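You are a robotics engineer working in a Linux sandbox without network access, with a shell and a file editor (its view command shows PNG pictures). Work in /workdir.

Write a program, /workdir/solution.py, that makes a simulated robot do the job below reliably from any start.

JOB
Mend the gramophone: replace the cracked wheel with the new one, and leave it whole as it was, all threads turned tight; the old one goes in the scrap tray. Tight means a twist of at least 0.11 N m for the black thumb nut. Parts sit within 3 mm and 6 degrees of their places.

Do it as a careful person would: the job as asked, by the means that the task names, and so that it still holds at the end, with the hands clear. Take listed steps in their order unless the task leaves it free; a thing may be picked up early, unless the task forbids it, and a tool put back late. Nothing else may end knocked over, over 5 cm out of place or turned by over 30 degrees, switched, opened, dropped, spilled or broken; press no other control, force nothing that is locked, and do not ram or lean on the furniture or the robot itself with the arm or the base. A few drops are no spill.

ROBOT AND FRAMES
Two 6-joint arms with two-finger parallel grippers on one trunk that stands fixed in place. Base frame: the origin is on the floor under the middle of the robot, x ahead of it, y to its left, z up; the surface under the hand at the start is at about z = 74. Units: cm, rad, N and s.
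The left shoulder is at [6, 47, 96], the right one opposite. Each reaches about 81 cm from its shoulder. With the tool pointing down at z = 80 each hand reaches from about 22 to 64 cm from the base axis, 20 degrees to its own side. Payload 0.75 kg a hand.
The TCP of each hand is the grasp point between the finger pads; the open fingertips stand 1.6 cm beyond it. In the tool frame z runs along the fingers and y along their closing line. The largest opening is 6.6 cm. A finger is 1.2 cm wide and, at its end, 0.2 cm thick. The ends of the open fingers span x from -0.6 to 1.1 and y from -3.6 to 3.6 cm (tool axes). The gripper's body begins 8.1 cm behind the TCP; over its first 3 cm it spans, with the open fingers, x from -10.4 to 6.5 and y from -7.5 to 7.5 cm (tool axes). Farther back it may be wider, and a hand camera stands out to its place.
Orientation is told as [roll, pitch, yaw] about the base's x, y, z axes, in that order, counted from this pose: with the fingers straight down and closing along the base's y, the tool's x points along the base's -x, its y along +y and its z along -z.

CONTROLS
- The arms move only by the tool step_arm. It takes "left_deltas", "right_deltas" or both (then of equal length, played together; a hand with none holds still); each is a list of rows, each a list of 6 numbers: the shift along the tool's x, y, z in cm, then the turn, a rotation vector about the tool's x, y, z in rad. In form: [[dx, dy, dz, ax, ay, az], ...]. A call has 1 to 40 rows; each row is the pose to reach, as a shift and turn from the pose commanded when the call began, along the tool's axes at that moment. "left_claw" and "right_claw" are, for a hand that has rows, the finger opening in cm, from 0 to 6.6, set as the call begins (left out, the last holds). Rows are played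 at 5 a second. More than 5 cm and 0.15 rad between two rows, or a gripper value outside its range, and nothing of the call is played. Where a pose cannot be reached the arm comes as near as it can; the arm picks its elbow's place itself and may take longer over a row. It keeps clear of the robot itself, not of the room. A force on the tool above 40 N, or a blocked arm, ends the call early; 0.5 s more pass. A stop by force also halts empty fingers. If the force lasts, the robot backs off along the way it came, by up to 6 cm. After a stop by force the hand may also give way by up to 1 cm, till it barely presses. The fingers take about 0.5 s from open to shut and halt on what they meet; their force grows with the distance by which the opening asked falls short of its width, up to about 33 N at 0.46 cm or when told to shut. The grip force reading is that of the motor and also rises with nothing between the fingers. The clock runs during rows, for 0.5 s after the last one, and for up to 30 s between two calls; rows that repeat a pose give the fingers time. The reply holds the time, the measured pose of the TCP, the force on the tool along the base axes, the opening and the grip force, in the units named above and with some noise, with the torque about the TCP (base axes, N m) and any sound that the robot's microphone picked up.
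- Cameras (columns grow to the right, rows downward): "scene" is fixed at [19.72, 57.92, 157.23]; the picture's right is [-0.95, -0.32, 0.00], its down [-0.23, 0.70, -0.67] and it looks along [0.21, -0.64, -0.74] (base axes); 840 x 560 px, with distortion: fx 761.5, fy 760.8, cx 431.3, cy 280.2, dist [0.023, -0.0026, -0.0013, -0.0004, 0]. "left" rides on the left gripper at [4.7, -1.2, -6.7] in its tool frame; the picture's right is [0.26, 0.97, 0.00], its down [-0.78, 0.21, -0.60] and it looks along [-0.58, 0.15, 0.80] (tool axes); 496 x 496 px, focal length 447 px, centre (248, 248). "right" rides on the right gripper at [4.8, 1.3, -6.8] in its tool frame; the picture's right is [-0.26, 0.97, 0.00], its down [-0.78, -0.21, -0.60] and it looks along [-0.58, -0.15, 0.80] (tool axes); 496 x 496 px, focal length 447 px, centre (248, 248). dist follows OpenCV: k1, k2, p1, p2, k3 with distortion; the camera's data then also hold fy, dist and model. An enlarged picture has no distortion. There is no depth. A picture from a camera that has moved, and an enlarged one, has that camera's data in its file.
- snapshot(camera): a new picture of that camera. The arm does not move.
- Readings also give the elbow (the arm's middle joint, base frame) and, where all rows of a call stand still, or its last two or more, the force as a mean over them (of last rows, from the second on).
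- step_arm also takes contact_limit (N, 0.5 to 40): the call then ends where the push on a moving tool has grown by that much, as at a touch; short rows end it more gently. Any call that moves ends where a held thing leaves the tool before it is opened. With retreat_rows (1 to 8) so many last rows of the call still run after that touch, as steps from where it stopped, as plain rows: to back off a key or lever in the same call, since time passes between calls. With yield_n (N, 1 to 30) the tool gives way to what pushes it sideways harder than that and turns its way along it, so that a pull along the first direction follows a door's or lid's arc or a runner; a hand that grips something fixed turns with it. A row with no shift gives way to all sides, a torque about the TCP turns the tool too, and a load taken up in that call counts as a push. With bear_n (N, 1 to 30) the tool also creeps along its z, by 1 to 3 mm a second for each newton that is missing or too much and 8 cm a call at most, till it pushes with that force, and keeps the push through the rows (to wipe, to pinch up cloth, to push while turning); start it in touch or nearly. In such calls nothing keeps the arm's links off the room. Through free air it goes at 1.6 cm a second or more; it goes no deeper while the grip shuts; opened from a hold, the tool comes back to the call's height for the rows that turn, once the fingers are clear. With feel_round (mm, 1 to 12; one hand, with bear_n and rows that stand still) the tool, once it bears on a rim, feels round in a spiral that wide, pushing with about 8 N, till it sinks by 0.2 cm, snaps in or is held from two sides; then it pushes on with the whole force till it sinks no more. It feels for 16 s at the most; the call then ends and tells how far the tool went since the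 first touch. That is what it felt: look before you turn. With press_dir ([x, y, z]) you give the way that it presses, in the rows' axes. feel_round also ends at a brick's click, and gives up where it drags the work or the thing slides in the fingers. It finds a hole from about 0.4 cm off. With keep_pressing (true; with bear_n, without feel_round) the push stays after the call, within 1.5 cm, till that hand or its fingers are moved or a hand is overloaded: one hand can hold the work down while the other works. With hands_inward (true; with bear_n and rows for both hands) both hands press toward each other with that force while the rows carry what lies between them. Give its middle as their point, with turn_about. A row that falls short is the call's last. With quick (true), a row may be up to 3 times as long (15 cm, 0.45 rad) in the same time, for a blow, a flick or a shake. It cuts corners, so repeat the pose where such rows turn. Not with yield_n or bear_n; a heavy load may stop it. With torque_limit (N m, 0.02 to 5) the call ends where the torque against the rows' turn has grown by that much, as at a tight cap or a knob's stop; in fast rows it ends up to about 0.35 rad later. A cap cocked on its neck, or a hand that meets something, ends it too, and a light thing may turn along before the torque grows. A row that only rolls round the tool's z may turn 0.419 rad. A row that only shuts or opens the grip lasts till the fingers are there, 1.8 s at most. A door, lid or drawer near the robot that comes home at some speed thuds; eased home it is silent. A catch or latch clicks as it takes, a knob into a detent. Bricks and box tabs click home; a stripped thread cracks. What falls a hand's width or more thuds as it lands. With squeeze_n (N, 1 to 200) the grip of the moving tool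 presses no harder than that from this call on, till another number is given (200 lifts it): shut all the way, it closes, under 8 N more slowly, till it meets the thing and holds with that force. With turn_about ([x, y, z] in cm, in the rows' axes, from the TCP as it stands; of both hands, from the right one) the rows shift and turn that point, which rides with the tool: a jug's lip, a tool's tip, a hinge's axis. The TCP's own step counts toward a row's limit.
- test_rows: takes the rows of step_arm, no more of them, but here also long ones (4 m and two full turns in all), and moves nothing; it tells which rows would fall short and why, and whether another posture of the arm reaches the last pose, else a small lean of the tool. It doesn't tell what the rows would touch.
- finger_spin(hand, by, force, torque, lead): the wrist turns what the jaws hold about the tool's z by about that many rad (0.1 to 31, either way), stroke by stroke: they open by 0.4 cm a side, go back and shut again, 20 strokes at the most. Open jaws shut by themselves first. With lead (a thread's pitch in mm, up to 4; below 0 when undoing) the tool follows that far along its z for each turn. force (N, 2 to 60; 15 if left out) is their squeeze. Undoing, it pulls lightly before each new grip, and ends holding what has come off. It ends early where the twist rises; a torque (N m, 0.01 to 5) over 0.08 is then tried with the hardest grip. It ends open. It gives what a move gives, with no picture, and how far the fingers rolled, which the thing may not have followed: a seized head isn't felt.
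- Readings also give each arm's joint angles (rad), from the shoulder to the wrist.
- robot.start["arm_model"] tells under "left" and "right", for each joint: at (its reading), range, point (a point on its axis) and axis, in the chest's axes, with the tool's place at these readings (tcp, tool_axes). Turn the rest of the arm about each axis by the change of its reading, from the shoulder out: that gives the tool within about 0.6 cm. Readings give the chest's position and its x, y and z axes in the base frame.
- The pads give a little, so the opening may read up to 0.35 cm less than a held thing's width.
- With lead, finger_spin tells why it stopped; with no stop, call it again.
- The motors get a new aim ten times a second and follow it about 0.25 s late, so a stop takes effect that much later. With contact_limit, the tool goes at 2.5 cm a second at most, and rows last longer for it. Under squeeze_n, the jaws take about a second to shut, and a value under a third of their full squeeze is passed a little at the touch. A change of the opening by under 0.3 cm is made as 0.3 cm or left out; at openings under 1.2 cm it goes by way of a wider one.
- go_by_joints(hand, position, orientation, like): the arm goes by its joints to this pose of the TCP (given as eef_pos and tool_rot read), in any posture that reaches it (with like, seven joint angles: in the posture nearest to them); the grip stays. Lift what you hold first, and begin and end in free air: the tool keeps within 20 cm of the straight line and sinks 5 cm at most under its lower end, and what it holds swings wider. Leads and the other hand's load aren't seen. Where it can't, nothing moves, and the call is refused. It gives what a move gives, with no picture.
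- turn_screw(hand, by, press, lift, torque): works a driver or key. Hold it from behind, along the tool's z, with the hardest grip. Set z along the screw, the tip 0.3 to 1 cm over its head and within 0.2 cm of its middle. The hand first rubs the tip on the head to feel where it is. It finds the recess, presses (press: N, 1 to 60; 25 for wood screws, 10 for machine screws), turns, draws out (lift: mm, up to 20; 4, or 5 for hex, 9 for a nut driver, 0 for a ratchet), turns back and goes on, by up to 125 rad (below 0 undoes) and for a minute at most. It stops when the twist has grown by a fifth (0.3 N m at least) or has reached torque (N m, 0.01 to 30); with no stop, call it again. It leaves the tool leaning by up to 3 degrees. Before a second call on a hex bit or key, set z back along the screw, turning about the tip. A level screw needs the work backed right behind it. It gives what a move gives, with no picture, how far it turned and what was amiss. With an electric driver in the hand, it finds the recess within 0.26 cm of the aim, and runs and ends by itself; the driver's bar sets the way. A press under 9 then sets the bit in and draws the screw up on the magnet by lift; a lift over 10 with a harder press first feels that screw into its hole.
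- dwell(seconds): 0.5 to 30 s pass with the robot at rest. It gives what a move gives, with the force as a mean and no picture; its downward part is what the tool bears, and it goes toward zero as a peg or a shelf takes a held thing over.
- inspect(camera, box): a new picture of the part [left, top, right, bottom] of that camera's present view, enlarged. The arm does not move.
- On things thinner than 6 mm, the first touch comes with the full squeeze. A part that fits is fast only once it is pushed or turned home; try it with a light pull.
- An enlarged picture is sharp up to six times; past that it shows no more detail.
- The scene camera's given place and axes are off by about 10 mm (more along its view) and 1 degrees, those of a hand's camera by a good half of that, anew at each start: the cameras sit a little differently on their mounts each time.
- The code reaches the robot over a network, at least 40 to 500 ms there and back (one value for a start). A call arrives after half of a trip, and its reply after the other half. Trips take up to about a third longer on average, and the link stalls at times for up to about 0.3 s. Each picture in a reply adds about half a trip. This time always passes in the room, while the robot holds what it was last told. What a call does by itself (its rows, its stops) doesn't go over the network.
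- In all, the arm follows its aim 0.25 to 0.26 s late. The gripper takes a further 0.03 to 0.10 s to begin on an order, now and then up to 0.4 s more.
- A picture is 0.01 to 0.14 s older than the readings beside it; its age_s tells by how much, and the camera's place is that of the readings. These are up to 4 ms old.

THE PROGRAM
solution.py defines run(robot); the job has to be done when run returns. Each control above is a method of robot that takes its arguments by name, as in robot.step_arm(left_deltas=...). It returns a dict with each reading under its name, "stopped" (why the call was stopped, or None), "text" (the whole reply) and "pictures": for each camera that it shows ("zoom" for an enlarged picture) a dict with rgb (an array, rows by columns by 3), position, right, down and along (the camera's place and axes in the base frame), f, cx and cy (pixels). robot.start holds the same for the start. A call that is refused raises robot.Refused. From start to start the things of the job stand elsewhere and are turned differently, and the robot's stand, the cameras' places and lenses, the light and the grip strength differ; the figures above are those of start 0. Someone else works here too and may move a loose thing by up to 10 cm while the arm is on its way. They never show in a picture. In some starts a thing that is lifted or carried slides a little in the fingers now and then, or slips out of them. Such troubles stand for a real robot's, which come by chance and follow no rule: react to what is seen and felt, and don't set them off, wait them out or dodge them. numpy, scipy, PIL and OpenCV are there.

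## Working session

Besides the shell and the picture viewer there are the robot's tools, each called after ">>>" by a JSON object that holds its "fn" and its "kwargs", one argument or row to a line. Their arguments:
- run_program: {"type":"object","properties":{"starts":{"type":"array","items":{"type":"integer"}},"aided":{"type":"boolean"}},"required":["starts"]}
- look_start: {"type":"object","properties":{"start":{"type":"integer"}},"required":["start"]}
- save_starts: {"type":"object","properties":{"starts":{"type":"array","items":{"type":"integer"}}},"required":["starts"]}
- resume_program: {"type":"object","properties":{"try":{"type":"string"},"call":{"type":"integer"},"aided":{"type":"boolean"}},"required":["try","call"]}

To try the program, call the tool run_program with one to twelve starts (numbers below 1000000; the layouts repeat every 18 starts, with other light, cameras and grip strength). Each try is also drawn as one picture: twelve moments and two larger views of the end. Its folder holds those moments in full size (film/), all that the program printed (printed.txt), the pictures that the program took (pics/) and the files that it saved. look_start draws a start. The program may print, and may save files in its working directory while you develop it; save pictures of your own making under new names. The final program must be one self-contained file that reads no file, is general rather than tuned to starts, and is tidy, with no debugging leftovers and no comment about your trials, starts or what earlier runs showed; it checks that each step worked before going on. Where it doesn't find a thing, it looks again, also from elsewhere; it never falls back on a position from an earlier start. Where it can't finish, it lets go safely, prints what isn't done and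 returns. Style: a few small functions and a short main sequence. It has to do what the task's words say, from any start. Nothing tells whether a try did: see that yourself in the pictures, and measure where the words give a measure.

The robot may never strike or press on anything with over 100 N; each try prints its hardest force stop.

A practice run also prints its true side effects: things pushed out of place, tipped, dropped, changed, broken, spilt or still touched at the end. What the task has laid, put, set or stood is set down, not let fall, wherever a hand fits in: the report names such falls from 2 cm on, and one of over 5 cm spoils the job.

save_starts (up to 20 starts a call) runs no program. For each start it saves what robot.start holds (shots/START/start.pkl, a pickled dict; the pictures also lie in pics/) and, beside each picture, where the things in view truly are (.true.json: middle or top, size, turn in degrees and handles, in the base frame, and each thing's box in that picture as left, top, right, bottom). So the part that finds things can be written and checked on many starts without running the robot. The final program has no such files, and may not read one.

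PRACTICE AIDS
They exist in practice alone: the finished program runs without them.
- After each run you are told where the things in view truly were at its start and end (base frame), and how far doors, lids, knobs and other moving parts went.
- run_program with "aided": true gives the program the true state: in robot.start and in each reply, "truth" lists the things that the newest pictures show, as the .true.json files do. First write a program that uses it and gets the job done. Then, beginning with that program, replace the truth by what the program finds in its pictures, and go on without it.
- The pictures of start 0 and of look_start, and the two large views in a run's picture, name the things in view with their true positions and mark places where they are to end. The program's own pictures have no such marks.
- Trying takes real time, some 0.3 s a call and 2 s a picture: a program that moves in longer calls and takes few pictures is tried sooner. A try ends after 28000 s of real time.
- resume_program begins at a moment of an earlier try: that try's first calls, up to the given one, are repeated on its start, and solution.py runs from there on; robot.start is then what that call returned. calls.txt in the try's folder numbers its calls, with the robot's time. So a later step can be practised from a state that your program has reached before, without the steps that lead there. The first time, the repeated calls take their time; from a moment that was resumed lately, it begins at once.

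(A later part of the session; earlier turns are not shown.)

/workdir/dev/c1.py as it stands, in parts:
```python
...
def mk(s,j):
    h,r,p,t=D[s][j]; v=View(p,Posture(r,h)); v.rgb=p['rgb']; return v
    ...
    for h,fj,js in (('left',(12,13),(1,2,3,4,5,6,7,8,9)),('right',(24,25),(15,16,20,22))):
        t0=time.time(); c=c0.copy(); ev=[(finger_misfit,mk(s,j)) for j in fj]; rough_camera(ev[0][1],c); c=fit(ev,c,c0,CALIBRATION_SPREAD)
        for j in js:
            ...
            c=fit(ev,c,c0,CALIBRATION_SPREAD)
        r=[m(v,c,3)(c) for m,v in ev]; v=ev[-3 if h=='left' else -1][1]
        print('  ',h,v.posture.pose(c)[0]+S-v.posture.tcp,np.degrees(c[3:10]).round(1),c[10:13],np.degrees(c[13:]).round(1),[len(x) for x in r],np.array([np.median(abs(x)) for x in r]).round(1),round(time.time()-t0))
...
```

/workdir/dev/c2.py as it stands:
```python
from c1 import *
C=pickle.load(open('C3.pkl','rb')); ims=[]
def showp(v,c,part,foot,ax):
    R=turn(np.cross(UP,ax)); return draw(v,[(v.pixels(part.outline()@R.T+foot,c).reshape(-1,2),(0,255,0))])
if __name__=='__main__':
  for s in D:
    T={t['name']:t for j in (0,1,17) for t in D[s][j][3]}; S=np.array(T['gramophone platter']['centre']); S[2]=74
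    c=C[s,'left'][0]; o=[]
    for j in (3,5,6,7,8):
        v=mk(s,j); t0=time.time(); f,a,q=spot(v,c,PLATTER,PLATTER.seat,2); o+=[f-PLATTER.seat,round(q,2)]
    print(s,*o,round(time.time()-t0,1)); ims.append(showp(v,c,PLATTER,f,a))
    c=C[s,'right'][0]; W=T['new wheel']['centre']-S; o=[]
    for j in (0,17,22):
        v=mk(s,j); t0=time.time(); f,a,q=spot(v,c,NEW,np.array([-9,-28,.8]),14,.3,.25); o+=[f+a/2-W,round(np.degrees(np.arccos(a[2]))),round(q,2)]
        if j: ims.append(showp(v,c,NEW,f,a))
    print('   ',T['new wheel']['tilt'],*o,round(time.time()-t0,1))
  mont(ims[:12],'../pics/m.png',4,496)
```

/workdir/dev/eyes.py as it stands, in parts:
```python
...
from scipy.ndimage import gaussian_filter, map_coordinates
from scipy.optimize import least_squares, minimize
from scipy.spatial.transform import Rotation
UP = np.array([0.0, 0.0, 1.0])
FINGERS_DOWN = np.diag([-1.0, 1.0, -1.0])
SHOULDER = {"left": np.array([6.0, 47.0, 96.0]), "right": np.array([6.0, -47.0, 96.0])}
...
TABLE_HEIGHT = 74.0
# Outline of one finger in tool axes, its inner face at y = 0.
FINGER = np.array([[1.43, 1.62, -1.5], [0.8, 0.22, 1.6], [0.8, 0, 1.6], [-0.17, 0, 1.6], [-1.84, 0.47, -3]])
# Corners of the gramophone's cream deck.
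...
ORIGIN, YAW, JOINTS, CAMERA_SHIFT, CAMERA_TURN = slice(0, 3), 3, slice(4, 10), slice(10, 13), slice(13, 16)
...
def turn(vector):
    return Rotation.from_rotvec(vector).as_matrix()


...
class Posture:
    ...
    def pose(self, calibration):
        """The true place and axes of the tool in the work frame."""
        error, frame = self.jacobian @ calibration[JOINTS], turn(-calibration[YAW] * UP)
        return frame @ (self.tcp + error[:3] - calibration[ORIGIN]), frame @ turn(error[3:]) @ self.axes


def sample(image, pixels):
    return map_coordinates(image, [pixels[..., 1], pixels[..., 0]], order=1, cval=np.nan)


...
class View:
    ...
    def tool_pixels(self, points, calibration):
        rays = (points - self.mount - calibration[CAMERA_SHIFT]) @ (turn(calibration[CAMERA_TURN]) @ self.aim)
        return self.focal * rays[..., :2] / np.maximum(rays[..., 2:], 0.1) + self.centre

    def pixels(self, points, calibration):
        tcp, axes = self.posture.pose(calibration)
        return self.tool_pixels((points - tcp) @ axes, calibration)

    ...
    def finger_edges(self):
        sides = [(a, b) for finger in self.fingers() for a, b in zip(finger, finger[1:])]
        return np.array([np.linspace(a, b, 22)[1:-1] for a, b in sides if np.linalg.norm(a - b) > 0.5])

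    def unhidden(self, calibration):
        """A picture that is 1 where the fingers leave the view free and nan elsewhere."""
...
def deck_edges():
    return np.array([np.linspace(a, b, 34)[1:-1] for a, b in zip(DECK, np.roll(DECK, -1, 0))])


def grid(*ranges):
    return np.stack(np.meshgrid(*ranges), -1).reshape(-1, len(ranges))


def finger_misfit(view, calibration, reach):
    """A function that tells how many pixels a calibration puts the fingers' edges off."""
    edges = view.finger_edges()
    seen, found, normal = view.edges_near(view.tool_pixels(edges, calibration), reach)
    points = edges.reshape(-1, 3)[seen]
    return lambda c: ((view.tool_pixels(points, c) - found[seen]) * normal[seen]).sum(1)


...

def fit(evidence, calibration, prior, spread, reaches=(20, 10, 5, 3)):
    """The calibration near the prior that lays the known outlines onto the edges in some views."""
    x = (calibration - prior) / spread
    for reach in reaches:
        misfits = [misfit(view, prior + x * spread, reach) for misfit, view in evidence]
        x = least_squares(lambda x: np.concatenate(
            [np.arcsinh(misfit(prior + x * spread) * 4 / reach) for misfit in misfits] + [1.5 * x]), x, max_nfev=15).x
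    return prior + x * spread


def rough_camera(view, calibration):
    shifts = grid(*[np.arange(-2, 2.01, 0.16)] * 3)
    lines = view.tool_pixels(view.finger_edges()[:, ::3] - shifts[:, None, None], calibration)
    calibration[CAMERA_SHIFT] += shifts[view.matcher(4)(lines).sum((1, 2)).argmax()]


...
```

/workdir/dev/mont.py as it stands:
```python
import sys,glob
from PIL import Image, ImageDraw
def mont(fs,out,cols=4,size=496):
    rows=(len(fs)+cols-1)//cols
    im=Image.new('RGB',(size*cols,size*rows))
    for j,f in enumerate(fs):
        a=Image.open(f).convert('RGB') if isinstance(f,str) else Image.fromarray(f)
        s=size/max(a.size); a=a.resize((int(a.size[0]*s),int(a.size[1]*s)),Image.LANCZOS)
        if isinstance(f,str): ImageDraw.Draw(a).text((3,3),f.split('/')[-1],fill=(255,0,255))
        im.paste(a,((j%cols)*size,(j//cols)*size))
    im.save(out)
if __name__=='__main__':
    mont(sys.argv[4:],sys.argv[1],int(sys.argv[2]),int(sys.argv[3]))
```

```bash
cd /workdir/dev; python3 - <<'E'
s=open('eyes.py').read()
s=s[:s.index('def rough_camera')]
a=s.index('def grid'); b=s.index('def finger_misfit'); s=s[:a]+s[b:]
s=s.replace(', minimize','').replace('[[1.43, 1.62, -1.5], [0.8, 0.22, 1.6], [0.8, 0, 1.6], [-0.17, 0, 1.6], [-1.84, 0.47, -3]]','[[1.44, 1.65, -1.5], [0.8, 0.3, 1.6], [0.8, 0, 1.6], [-0.15, 0, 1.6], [-1.8, 0.47, -3]]')
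s+='''def seek(score, spread, grain, matchers):
    """The offsets within a spread that score best, narrowed down from blurred edges to sharp ones."""
    random = np.random.default_rng(0)
    count = int(np.clip(np.prod(1 + np.divide(spread, grain)), 300, 20000))
    guesses = random.uniform(-1, 1, (count, len(spread))) * spread
    for stage, matcher in enumerate(np.repeat(matchers, 6)):
        scores = score(guesses, matcher)
        best = guesses[np.argsort(-scores)[:30]]
        steps = random.normal(size=(300, len(spread))) * grain * 0.82 ** stage
        guesses = np.clip(np.vstack([best, best.repeat(10, 0) + steps]), np.negative(spread), spread)
    return best[0], scores.max()


def rough_camera(view, calibration):
    def score(shifts, matcher):
        return matcher(view.tool_pixels(view.finger_edges() - shifts[:, None, None], calibration)).mean((1, 2))

    calibration[CAMERA_SHIFT] += seek(score, [2.2] * 3, [0.13] * 3, [view.matcher(6), view.matcher(3)])[0]


def rough_deck(view, calibration):
    outline = np.concatenate([deck_edges()[:, ::4], (PLATTER.seat + PLATTER.outline()[1]).reshape(-1, 8, 3)])

    def score(poses, matcher):
        points = outline @ turn(-poses[:, 3:] * UP)[:, None] + poses[:, None, None, :3]
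        return matcher(view.pixels(points, calibration)).mean((1, 2))

    matchers = [view.matcher(blur, view.unhidden(calibration)) for blur in (7, 4)]
    best, _ = seek(score, [14, 14, 1.5, 0.3], [0.6, 0.6, 1.5, 0.06], matchers)
    calibration[ORIGIN] += turn(calibration[YAW] * UP) @ best[:3]
    calibration[YAW] += best[3]


@dataclass(eq=False)
class Part:
    name: str
    rings: list  # radius and height of its round edges, from the foot up
    seat: np.ndarray  # the middle of its foot in the whole gramophone
    entry: float  # the height of its foot where it meets the top of its pin
    width: float  # the opening of the fingers that hold it
    grip: float = 1.85  # the height of the TCP over its foot
    yaw: float = 0.0  # of the hand at its seat
    brass: bool = False

    def outline(self):
        angles = np.linspace(0, 2 * np.pi, 40, endpoint=False)
        return np.array([np.c_[r * np.cos(angles), r * np.sin(angles), h + 0 * angles] for r, h in self.rings])


STUD = np.array([-3.8, 3.8, 0.0])
WHEEL_RINGS = [(2.5, 0.05), (2.54, 0.7), (1.95, 1.0)]
NUT = Part("thumb nut", [(1.35, 0), (1.35, 1.55)], 11.85 * UP, 12.7, 2.62)
SPACER = Part("spacer", [(1.18, 0), (1.18, 1.2)], 10.6 * UP, 12.7, 2.27, brass=True)
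PLATTER = Part("platter", [(8.4, 0), (8.45, 2.45), (8.15, 2.5), (1.75, 4.0)], 6.6 * UP, 10.7, 3.56, 4.5)
CAP = Part("cap", [(0.75, 0), (0.75, 1.2)], STUD + 7.3 * UP, 8.15, 1.37, yaw=-0.9)
OLD = Part("cracked wheel", WHEEL_RINGS, STUD + 6.3 * UP, 8.15, 4.92, yaw=-0.9)
NEW = Part("new wheel", WHEEL_RINGS, STUD + 6.3 * UP, 8.15, 4.92, yaw=-0.9, brass=True)


def spot(view, calibration, part, near, reach, rise=0.2, lean=0.0):
    """Look for a part within some reach of a place: its foot, its axis and how well it matches."""
    outline, radius, eye = part.outline(), part.rings[0][0], view.eye(calibration)
    rings = np.concatenate([outline, outline[1:2] * [0.6, 0.6, 1]])
    brass = 1.0 * (view.red > 2 * view.blue)

    def score(offsets, matcher):
        feet, leans = near + offsets[:, :3], turn(-np.c_[offsets[:, 3:], np.zeros(len(offsets))])
        lines = view.pixels(rings @ leans[:, None] + feet[:, None, None], calibration)
        shown = np.ones((len(feet),) + outline.shape[:2])
        shown[:, 0] = (eye - feet) @ outline[0].T > radius ** 2
        right_colour = (np.nan_to_num(sample(brass, lines[:, -1])).mean(1) > 0.4) == part.brass
        return right_colour * (matcher(lines[:, :-1]) * shown).sum((1, 2)) / shown.sum((1, 2))

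    pixel = np.linalg.norm(eye - near) / view.focal
    blurs = np.geomspace(np.clip(radius / pixel / 9, 2, 6), 1, 3)
    matchers = [view.matcher(blur, view.unhidden(calibration)) for blur in blurs]
    best, match = seek(score, [reach, reach, rise, lean, lean], pixel * blurs[0] * np.array([1, 1, 2, 0.7, 0.7]), matchers)
    return near + best[:3], turn(np.r_[best[3:], 0]) @ UP, match
'''
open('eyes.py','w').write(s)
E
python3 c1.py 2>/dev/null | cut -c1-110; sed -i 's/14,.3,.25)/14,.3,.35)/' c2.py; python3 c2.py
```

```text
0 rough [ 1.79 -1.23 -0.34] -0.018360147615513796
   left [-0.1   0.6   0.07] [-0.1  0.  -0.4 -0.1 -1.1  2.  -1.7] [ 1.01 -0.04 -1.17] [ 0.1 -0.  -0. ] [120, 12
   right [-0.53 -0.   -0.02] [ 1.  -0.  -0.3 -0.   3.6 -0.2 -2.1] [-0.46 -0.58  0.15] [ 0.1 -0.  -0.3] [104, 1
2 rough [-1.31 -0.77 -0.22] 0.01403145947304805
   left [-0.06  0.23  0.04] [ 1.1  0.  -0.2 -0.5  2.2  0.5 -2.8] [-0.63 -0.53  0.89] [ 0.1 -0.1  0.2] [104, 11
   right [-0.16  0.64 -0.1 ] [-1.   0.   0.3 -0.7 -3.3 -2.6  3.4] [-0.05  0.34  0.87] [-0.5 -0.1 -0.3] [105, 1
5 rough [ 1.35 -1.14  1.5 ] 0.00013513379370702887
   left [0.09 1.01 0.06] [-0.5 -0.  -0.7 -0.  -2.2  2.8 -0.1] [ 0.04 -0.65 -0.25] [-0.3  0.3  0.3] [114, 117, 
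   right [ 0.3  -0.6  -0.35] [-0.7  0.  -0.6  0.2 -1.6  1.8 -0.1] [ 0.44 -0.18 -0.61] [-0.3 -0.3  0.1] [112, 1
7 rough [2.59 2.55 0.22] -0.08606244105387503
   left [-0.5  -0.11  0.36] [-1.4 -0.1  0.1 -0.2 -3.8 -2.8  0.4] [ 0.67 -0.06 -0.33] [-0.   0.3 -0. ] [113, 12
   right [-0.32  0.14 -0.12] [ 1.2 -0.  -0.3  0.2  0.4 -2.4 -0.3] [-0.09 -0.23  0.77] [-0.3  0.2  0.2] [102, 1
9 rough [ 1.08 -0.86 -1.2 ] -0.06035377919568875
   left [-0.01  0.42 -0.09] [-0.3 -0.1 -0.6  0.1 -1.3  0.2 -3.2] [ 0.32  0.43 -1.6 ] [0.5 0.6 0.1] [117, 120, 
   right [ 0.13 -0.57  0.03] [-0.2 -0.  -0.1  0.3  0.5  1.1  2.9] [-0.56  0.6   1.09] [-0.2 -0.2 -0.2] [99, 10
13 rough [1.31 0.72 0.27] 0.0220065543354467
   left [-0.21  0.16  0.17] [-0.7 -0.  -0.2 -0.  -2.2 -0.5  1.9] [ 0.48 -0.05  0.01] [ 0.  -0.4 -0.1] [111, 11
   right [-0.05  0.53 -0.44] [-1.1  0.  -0.4  0.1 -2.5 -1.5 -2.9] [-0.4   0.24 -0.01] [ 0.6 -0.6 -0.6] [107, 1
16 rough [ 0.15 -1.26  1.05] 0.004899524159155863
   left [-0.04  0.7   0.05] [-0.1  0.  -0.6  0.  -1.   1.9  0.1] [-0.68  0.36 -0.07] [0.3 0.1 0.3] [109, 120, 
   right [-0.01 -0.58 -0.27] [ 0.8 -0.  -0.1 -0.6  1.6  2.3 -5.4] [-0.44  0.41  1.17] [-0.3 -0.4 -0.2] [101, 1
17 rough [1.57 1.93 1.5 ] -0.033297243791085174
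   left [-0.33 -0.07  0.2 ] [-1.1 -0.  -0.4  0.1 -3.4 -2.2  1.7] [-0.62  0.52  1.39] [-0.2  0.2 -0.2] [88, 107
   right [ 0.17 -0.04 -0.29] [-1.3  0.  -0.9  0.5 -0.3  1.   4.5] [ 0.4  -0.14  0.5 ] [ 0.6 -0.4 -0.6] [105, 1
0 [0.02 0.1  0.17] 0.61 [ 0.03  0.05 -0.13] 0.39 [ 0.39 -0.33 -0.19] 0.29 [-0.17  0.02  0.04] 0.36 [-0.03  0.04  0.01] 0.45 0.2
    17 [ 0.02 -0.12 -0.18] 16 0.74 [-0.05 -0.18  0.01] 16 0.87 [-0.04 -0.03 -0.16] 16 0.83 0.6
2 [-0.03  0.1   0.2 ] 0.56 [-0.02  0.16  0.15] 0.35 [ 0.34 -0.27 -0.2 ] 0.25 [-0.18  0.04  0.16] 0.38 [0.02 0.18 0.  ] 0.38 0.2
    19 [ 0.06 -0.05  0.05] 19 0.87 [-0.02 -0.06  0.17] 19 0.87 [-0.13 -0.2   0.03] 11 0.79 0.5
5 [-0.06  0.11  0.16] 0.6 [-0.04  0.16 -0.06] 0.36 [ 0.1  -0.52 -0.2 ] 0.26 [-0.12  0.06  0.01] 0.36 [-0.03  0.05  0.01] 0.37 0.2
    15 [-0.08 -0.08 -0.21] 13 0.85 [-0.06 -0.06 -0.21] 13 0.84 [-0.02 -0.02 -0.21] 11 0.86 0.6
7 [-0.06  0.07  0.2 ] 0.67 [0.07 0.17 0.07] 0.42 [ 0.3  -1.14 -0.04] 0.25 [-0.22  0.13  0.15] 0.39 [-0.13  0.73 -0.1 ] 0.26 0.2
    0 [-0.27  0.21 -0.4 ] 4 0.86 [-0.23 -0.04 -0.15] 4 0.88 [-0.17 -0.18 -0.  ] 4 0.87 0.6
9 [0.01 0.13 0.11] 0.66 [-0.04  0.11  0.03] 0.44 [ 0.35 -0.27 -0.15] 0.26 [-0.04  0.11  0.02] 0.41 [-0.01  0.06  0.02] 0.42 0.2
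    0 [-0.11 -0.11  0.03] 5 0.88 [-0.13 -0.12  0.13] 4 0.88 [-0.06 -0.11  0.11] 3 0.88 0.6
13 [-0.03  0.07  0.2 ] 0.66 [ 0.06  0.12 -0.02] 0.39 [ 0.22 -1.53 -0.2 ] 0.23 [-0.2   0.11  0.08] 0.41 [0.01 0.08 0.05] 0.43 0.3
    0 [ 0.12 -0.21 -0.37] 4 0.53 [-0.06 -0.18  0.11] 5 0.88 [-0.03 -0.06 -0.12] 4 0.87 0.6
16 [-0.03  0.12  0.08] 0.65 [0.01 0.13 0.12] 0.39 [ 0.12 -0.46 -0.2 ] 0.27 [-0.11  0.06  0.12] 0.38 [-0.01  0.66 -0.2 ] 0.22 0.2
    17 [-0.14 -0.21  0.06] 18 0.67 [-0.04 -0.1  -0.14] 16 0.85 [ 0.07  0.15 -0.2 ] 16 0.82 0.7
17 [-0.   0.1  0.2] 0.68 [0.01 0.12 0.08] 0.42 [ 0.14 -1.18  0.08] 0.19 [-0.16  0.09  0.1 ] 0.34 [ 0.07  0.66 -0.2 ] 0.25 0.2
    0 [ 0.36 -0.35 -0.19] 3 0.86 [ 0.21 -0.11 -0.19] 4 0.9 [ 0.22  0.05 -0.13] 4 0.88 0.6
```

```bash
cd /workdir/dev; python3 - <<'E'
s=open('eyes.py').read()
s=s.replace('[(2.5, 0.05), (2.54, 0.7), (1.95, 1.0)]','[(2.47, 0), (2.56, 0.6), (1.95, 1.03)]').replace(', 300, 20000))',', 4000, 20000))').replace('np.clip(radius / pixel / 9, 2, 6)','np.clip(min(radius / 9, reach / 5) / pixel, 2, 6)').replace('0.82 ** stage','0.85 ** stage')
s=s.replace('[14, 14, 1.5, 0.3], [0.6, 0.6, 1.5, 0.06]','[14, 14, 0, 0.3], [0.6, 0.6, 1, 0.06]')
s=s.replace('''def fit(evidence''','''def height_misfit(view, calibration, reach):
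    """The same for the hand's height over the table, which its readings give to about 2 mm."""
    return lambda c: [10 * (view.posture.pose(c)[0][2] + TABLE_HEIGHT - view.posture.tcp[2])]


def fit(evidence''')
open('eyes.py','w').write(s)
s=open('c1.py').read()
s=s.replace("rough_camera(ev[0][1],c);","ev.insert(0,(height_misfit,ev[0][1])); rough_camera(ev[0][1],c);").replace('r=[m(v,c,3)(c) for','r=[np.array(m(v,c,3)(c)) for')
open('c1.py','w').write(s)
E
python3 c1.py 2>/dev/null | grep -v rough| cut -c1-80; sed -i 's/PLATTER.seat,2)/PLATTER.seat,.5)/' c2.py; python3 c2.py
```

```text
0 [0.01 0.1  0.17] 0.61 [ 0.03  0.06 -0.13] 0.39 [-0.04  0.06  0.02] 0.43 [-0.17  0.02  0.04] 0.36 [-0.03  0.04  0.01] 0.45 0.3
    17 [-0.01 -0.19 -0.1 ] 12 0.74 [-0.08 -0.21  0.03] 13 0.88 [-0.08 -0.12 -0.19] 6 0.77 0.6
2 [-0.03  0.1   0.2 ] 0.56 [-0.03  0.17 -0.03] 0.33 [-0.11  0.29  0.2 ] 0.35 [-0.18  0.04  0.16] 0.38 [0.02 0.17 0.01] 0.38 0.3
    19 [-0.08 -0.1   0.29] 13 0.86 [-0.03 -0.04  0.09] 14 0.86 [-0.04 -0.19  0.01] 11 0.81 0.7
5 [-0.07  0.11  0.17] 0.6 [-0.04  0.16 -0.07] 0.36 [-0.09  0.05  0.01] 0.42 [-0.12  0.07  0.  ] 0.36 [-0.03  0.08 -0.05] 0.37 0.3
    15 [-0.08 -0.08 -0.22] 15 0.85 [-0.06 -0.07 -0.21] 14 0.85 [-0.02 -0.03 -0.21] 10 0.85 0.6
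7 [-0.06  0.07  0.2 ] 0.67 [ 0.06  0.11 -0.16] 0.39 [-0.1   0.25  0.1 ] 0.4 [-0.23  0.13  0.16] 0.39 [-0.02  0.04  0.04] 0.42 0.3
    0 [-0.26  0.2  -0.38] 4 0.87 [-0.23 -0.04 -0.14] 3 0.88 [-0.16 -0.17 -0.02] 3 0.87 0.6
9 [0.01 0.13 0.11] 0.66 [-0.    0.1   0.03] 0.44 [-0.    0.11  0.02] 0.43 [-0.04  0.1   0.02] 0.41 [-0.    0.06  0.03] 0.42 0.3
    0 [-0.11 -0.11  0.03] 3 0.88 [-0.12 -0.12  0.1 ] 3 0.88 [-0.07 -0.11  0.12] 2 0.87 0.6
13 [-0.03  0.07  0.2 ] 0.66 [ 0.06  0.12 -0.03] 0.39 [-0.07  0.18  0.06] 0.42 [-0.2   0.11  0.09] 0.41 [0.01 0.08 0.05] 0.43 0.3
    0 [ 0.13 -0.2  -0.4 ] 3 0.54 [ 0.03 -0.15 -0.19] 3 0.88 [-0.02 -0.05 -0.11] 3 0.89 0.6
16 [-0.04  0.13  0.1 ] 0.65 [0.01 0.13 0.11] 0.39 [-0.05  0.1   0.06] 0.4 [-0.11  0.06  0.12] 0.38 [-0.04  0.16 -0.06] 0.39 0.3
    17 [-0.09 -0.2  -0.15] 16 0.68 [-0.07 -0.12 -0.17] 13 0.86 [ 0.02  0.01 -0.16] 8 0.81 0.6
17 [-0.    0.1   0.19] 0.68 [0.01 0.12 0.09] 0.42 [ 0.2  -0.45 -0.2 ] 0.24 [-0.16  0.09  0.1 ] 0.34 [-0.04  0.09  0.04] 0.41 0.3
    0 [ 0.37 -0.36 -0.2 ] 2 0.87 [ 0.23 -0.12 -0.27] 4 0.89 [ 0.21  0.04 -0.05] 3 0.88 0.7
```

```bash
cd /workdir/dev; python3 - <<'E'
s=open('eyes.py').read()
a=s.index('    def outline(self):'); b=s.index('STUD = ')
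s=s[:a].rstrip()+'\n\n\n'+s[b:]
s=s.replace("rings: list  # radius and height of its round edges, from the foot up","drums: list  # radius, bottom and top of the cylinders that make its outline")
s=s.replace("(PLATTER.seat + PLATTER.outline()[1]).reshape(-1, 8, 3)","(8.3 * CIRCLE + 9.1 * UP).reshape(-1, 8, 3)")
s=s.replace('FINGERS_DOWN = ','CIRCLE = np.array([[np.cos(a), np.sin(a), 0] for a in np.linspace(0, 2 * np.pi, 48, endpoint=False)])\nFINGERS_DOWN = ',1)
s=s.replace('WHEEL_RINGS','WHEEL_DRUMS').replace('[(2.47, 0), (2.56, 0.6), (1.95, 1.03)]','[(2.5, 0.1, 0.85), (1.93, 0.9, 1.0)]').replace('[(1.35, 0), (1.35, 1.55)]','[(1.35, 0, 1.55)]').replace('[(1.18, 0), (1.18, 1.2)]','[(1.18, 0, 1.2)]').replace('[(8.4, 0), (8.45, 2.45), (8.15, 2.5), (1.75, 4.0)]','[(8.15, 2.45, 2.5), (8.45, 2.35, 2.45), (1.75, 4.0, 4.0)]').replace('[(0.75, 0), (0.75, 1.2)]','[(0.75, 0, 1.2), (0.75, 1.2, 1.2)]')
a=s.index('    outline, radius, eye = part'); b=s.index('    pixel = np.linalg')
s=s[:a]+'''    radius, _, height = part.drums[0]
    radii, bottoms, tops = np.array(part.drums + [(0.65 * radius, height, height)]).T[..., None]
    eye, brass = view.eye(calibration), 1.0 * (view.red > 2 * view.blue)

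    def score(offsets, matcher):
        feet, leans = near + offsets[:, :3], turn(-np.c_[offsets[:, 3:], np.zeros(len(offsets))])
        heights = np.where(((eye - feet) @ CIRCLE.T)[:, None] > radii, bottoms, tops)
        rings = (radii[..., None] * CIRCLE + heights[..., None] * UP) @ leans[:, None]
        lines = view.pixels(rings + feet[:, None, None], calibration)
        right_colour = (np.nan_to_num(sample(brass, lines[:, -1])).mean(1) > 0.4) == part.brass
        return right_colour * matcher(lines[:, :-1]).mean((1, 2))

'''+s[b:]
open('eyes.py','w').write(s)
s=open('c2.py').read()
s=s.replace("part.outline()@R.T+foot","ring(part.drums,v.eye(c)-foot)@R.T+foot").replace("def showp","def ring(dr,e): return np.array([r*CIRCLE+np.where(CIRCLE@e>r,a,b)[:,None]*UP for r,a,b in dr])\ndef showp")
open('c2.py','w').write(s)
E
cat > c3.py <<'E'
from c2 import *
from scipy.optimize import minimize
def ringfit(part,obs,its=3):
    for it in range(its):
        F=[spot(v,c,part,n,.4,.01)[0] for v,c,n in obs]; M=[v.matcher(1,v.unhidden(c)) for v,c,n in obs]
        for i,d0 in enumerate(part.drums):
            sc=lambda d:-np.mean([m(v.pixels(ring([d],v.eye(c)-f)+f,c)).mean() for (v,c,n),f,m in zip(obs,F,M)])
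            o=minimize(sc,d0,method='Nelder-Mead',options=dict(initial_simplex=d0+np.vstack([np.zeros(3),np.eye(3)*.1]),xatol=.005,fatol=1e-3))
            part.drums[i]=tuple(o.x.round(2).tolist()); print(part.name,part.drums[i],round(o.fun,3),round(sc(d0),3))
if __name__=='__main__':
  obs=[]
  for s in (7,9,13,17):
    c=C[s,'right'][0]
    for j in (0,15,17,18,19,22):
        v=mk(s,j); f,a,q=spot(v,c,NEW,np.array([-9,-28,.9]),14,.01)
        if q>.7: obs.append((v,c,f))
  print(len(obs)); ringfit(NEW,obs)
  ringfit(PLATTER,[(mk(s,j),C[s,'left'][0],PLATTER.seat+[0,.1,0]) for s in (0,5,9,16) for j in range(2,9)])
E
python3 c1.py 2>&1 | grep -v rough| cut -c1-80|tail -20;  python3 c3.py
```

```text
        fun_wrapped,
    ...<6 lines>...
        workers=workers
    )
    self._update_fun()
    ~~~~~~~~~~~~~~~~^^
    self.f = self.fun_wrapped(xp_copy(self.x))
             ~~~~~~~~~~~~~~~~^^^^^^^^^^^^^^^^^
    return np.atleast_1d(self.fun(x))
                         ~~~~~~~~^^^
    return self.f(x, *self.args, **self.kwargs)
           ~~~~~~^^^^^^^^^^^^^^^^^^^^^^^^^^^^^^
  File "/workdir/dev/eyes.py", line 158, in <lambda>
    [np.arcsinh(misfit(prior + x * spread) * 4 / reach) for misfit in misfits] +
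                ~~~~~~~~~~~~~~~~~~~~~~~~~~~~~~~^~~~~~~
TypeError: unsupported operand type(s) for /: 'list' and 'int'
19
new wheel (2.51, 0.16, 0.81) -0.902 -0.902
new wheel (1.96, 0.95, 0.97) -0.838 -0.835
new wheel (2.52, 0.17, 0.8) -0.903 -0.902
new wheel (1.96, 0.95, 0.97) -0.838 -0.838
new wheel (2.52, 0.18, 0.8) -0.903 -0.903
new wheel (1.96, 0.94, 0.97) -0.838 -0.838
platter (8.12, 2.33, 2.55) -0.568 -0.567
platter (8.43, 2.34, 2.49) -0.47 -0.468
platter (1.77, 3.72, 3.98) -0.483 -0.454
platter (8.11, 2.32, 2.57) -0.576 -0.575
platter (8.43, 2.36, 2.49) -0.473 -0.473
platter (1.78, 3.74, 3.97) -0.521 -0.517
platter (8.11, 2.33, 2.57) -0.577 -0.577
platter (8.43, 2.36, 2.49) -0.474 -0.474
platter (1.8, 3.76, 3.96) -0.525 -0.522
```

```bash
cd /workdir/dev; python3 - <<'E'
s=open('eyes.py').read()
s=s.replace('[(2.5, 0.1, 0.85), (1.93, 0.9, 1.0)]','[(2.52, 0.2, 0.82), (1.96, 0.96, 1.0)]').replace('[(8.15, 2.45, 2.5), (8.45, 2.35, 2.45), (1.75, 4.0, 4.0)]','[(8.11, 2.35, 2.58), (8.43, 2.37, 2.5), (1.8, 3.78, 3.97)]')
s=s.replace('[10 * (view.posture.pose(c)[0][2] + TABLE_HEIGHT - view.posture.tcp[2])]','10 * (view.posture.pose(c)[0] - view.posture.tcp + TABLE_HEIGHT)[2:]')
open('eyes.py','w').write(s)
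E
python3 c1.py 2>/dev/null | grep -v rough| cut -c1-80|tail -20;  python3 c2.py
```

```text
   left [-0.1   0.6   0.07] [-0.1  0.  -0.4 -0.2 -1.1  2.  -1.7] [ 1.01 -0.04 -1
   right [-0.54 -0.02  0.01] [ 1.1 -0.  -0.2 -0.1  3.6 -0.2 -2.2] [-0.46 -0.58  
   left [-0.06  0.23  0.04] [ 1.1  0.  -0.2 -0.5  2.2  0.5 -2.8] [-0.63 -0.53  0
   right [-0.18  0.61 -0.02] [-1.   0.   0.4 -0.7 -3.2 -2.8  3.3] [-0.05  0.34  
   left [0.1  1.   0.07] [-0.5 -0.  -0.7 -0.  -2.2  2.8 -0.1] [ 0.03 -0.66 -0.25
   right [ 0.29 -0.66 -0.19] [-0.7 -0.  -0.2  0.6 -1.6  1.2 -0.1] [ 0.43 -0.18 -
   left [-0.5  -0.1   0.36] [-1.4 -0.1  0.1 -0.2 -3.8 -2.8  0.4] [ 0.67 -0.06 -0
   right [-0.33  0.11 -0.03] [ 1.1 -0.  -0.1  0.3  0.4 -2.6 -0.3] [-0.1  -0.23  
   left [-0.01  0.42 -0.09] [-0.3 -0.1 -0.6  0.1 -1.3  0.2 -3.2] [ 0.32  0.43 -1
   right [ 0.15 -0.55 -0.02] [-0.2 -0.  -0.2  0.2  0.5  1.3  2.9] [-0.56  0.6   
   left [-0.22  0.15  0.17] [-0.7 -0.  -0.3 -0.  -2.2 -0.5  1.9] [ 0.48 -0.05  0
   right [-0.07  0.51 -0.32] [-1.1 -0.  -0.2  0.2 -2.5 -1.7 -2.8] [-0.41  0.24 -
   left [-0.03  0.7   0.06] [-0.1 -0.  -0.6  0.1 -1.1  1.8  0.1] [-0.68  0.36 -0
   right [-0.1  -0.72 -0.03] [ 1.  -0.   0.4 -0.4  1.7  1.6 -5.6] [-0.45  0.41  
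   left [-0.33 -0.06  0.2 ] [-1.1 -0.  -0.4  0.1 -3.4 -2.2  1.7] [-0.62  0.52  1
   right [ 0.13 -0.1  -0.05] [-1.1  0.  -0.2  0.7 -0.2  0.5  4.4] [ 0.39 -0.14  
0 [0.02 0.1  0.08] 0.69 [-0.1   0.06 -0.07] 0.4 [-0.01  0.09 -0.  ] 0.48 [-0.06  0.11 -0.  ] 0.38 [-0.09  0.16 -0.1 ] 0.44 0.3
    17 [ 0.03 -0.15 -0.14] 17 0.79 [-0.02 -0.13 -0.22] 15 0.89 [-0.12 -0.22  0.03] 16 0.86 0.6
2 [-0.04  0.1   0.15] 0.63 [-0.13  0.16  0.06] 0.37 [-0.02  0.19  0.02] 0.37 [-0.08  0.07  0.06] 0.38 [-0.01  0.25 -0.06] 0.37 0.3
    19 [-0.11 -0.08  0.25] 19 0.91 [-0.11 -0.05  0.24] 19 0.91 [-0.16 -0.25  0.27] 19 0.91 0.6
5 [-0.04  0.12  0.05] 0.65 [-0.11  0.11 -0.07] 0.39 [-0.03 -0.04 -0.02] 0.44 [-0.02  0.08 -0.  ] 0.4 [-0.03  0.15 -0.1 ] 0.38 0.3
    15 [-0.06 -0.05 -0.22] 15 0.84 [-0.06 -0.08 -0.17] 16 0.84 [-0.05 -0.08 -0.17] 12 0.85 0.5
7 [-0.07  0.06  0.18] 0.73 [-0.01  0.11 -0.04] 0.43 [-0.08  0.16  0.01] 0.42 [-0.13  0.13  0.13] 0.44 [-0.07  0.12  0.02] 0.44 0.3
    0 [-0.3   0.19 -0.26] 2 0.86 [-0.2  -0.05 -0.19] 3 0.87 [-0.17 -0.2  -0.01] 1 0.87 0.8
9 [ 0.06  0.11 -0.01] 0.73 [-0.05  0.11 -0.  ] 0.45 [-0.    0.12  0.03] 0.44 [-0.03  0.15 -0.01] 0.43 [-0.04  0.13 -0.04] 0.42 0.3
    0 [-0.09 -0.11 -0.04] 4 0.87 [-0.11 -0.12  0.06] 1 0.87 [-0.03 -0.08  0.01] 1 0.87 0.6
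13 [-0.02  0.07  0.09] 0.74 [-0.11  0.08 -0.04] 0.41 [-0.07  0.1  -0.01] 0.43 [-0.09  0.09  0.03] 0.45 [-0.05  0.13 -0.03] 0.43 0.3
    0 [ 0.22 -0.15 -0.41] 9 0.56 [-0.05 -0.22  0.12] 3 0.89 [-0.02 -0.08 -0.12] 1 0.89 0.6
16 [-0.05  0.12  0.08] 0.74 [-0.08  0.14 -0.  ] 0.4 [-0.05  0.09  0.07] 0.43 [-0.06  0.09  0.05] 0.38 [-0.08  0.24 -0.18] 0.35 0.3
    17 [-0.11 -0.15  0.05] 20 0.65 [-0.22 -0.23  0.38] 18 0.87 [-0.12 -0.21  0.21] 16 0.85 0.6
17 [-0.    0.08  0.1 ] 0.76 [-0.02  0.09  0.03] 0.42 [ 0.02  0.06 -0.04] 0.35 [-0.08  0.14  0.03] 0.38 [-0.06  0.16 -0.04] 0.4 0.3
    0 [ 0.32 -0.33  0.01] 2 0.87 [ 0.15 -0.15 -0.04] 2 0.89 [ 0.14 -0.06  0.06] 2 0.87 0.6
```

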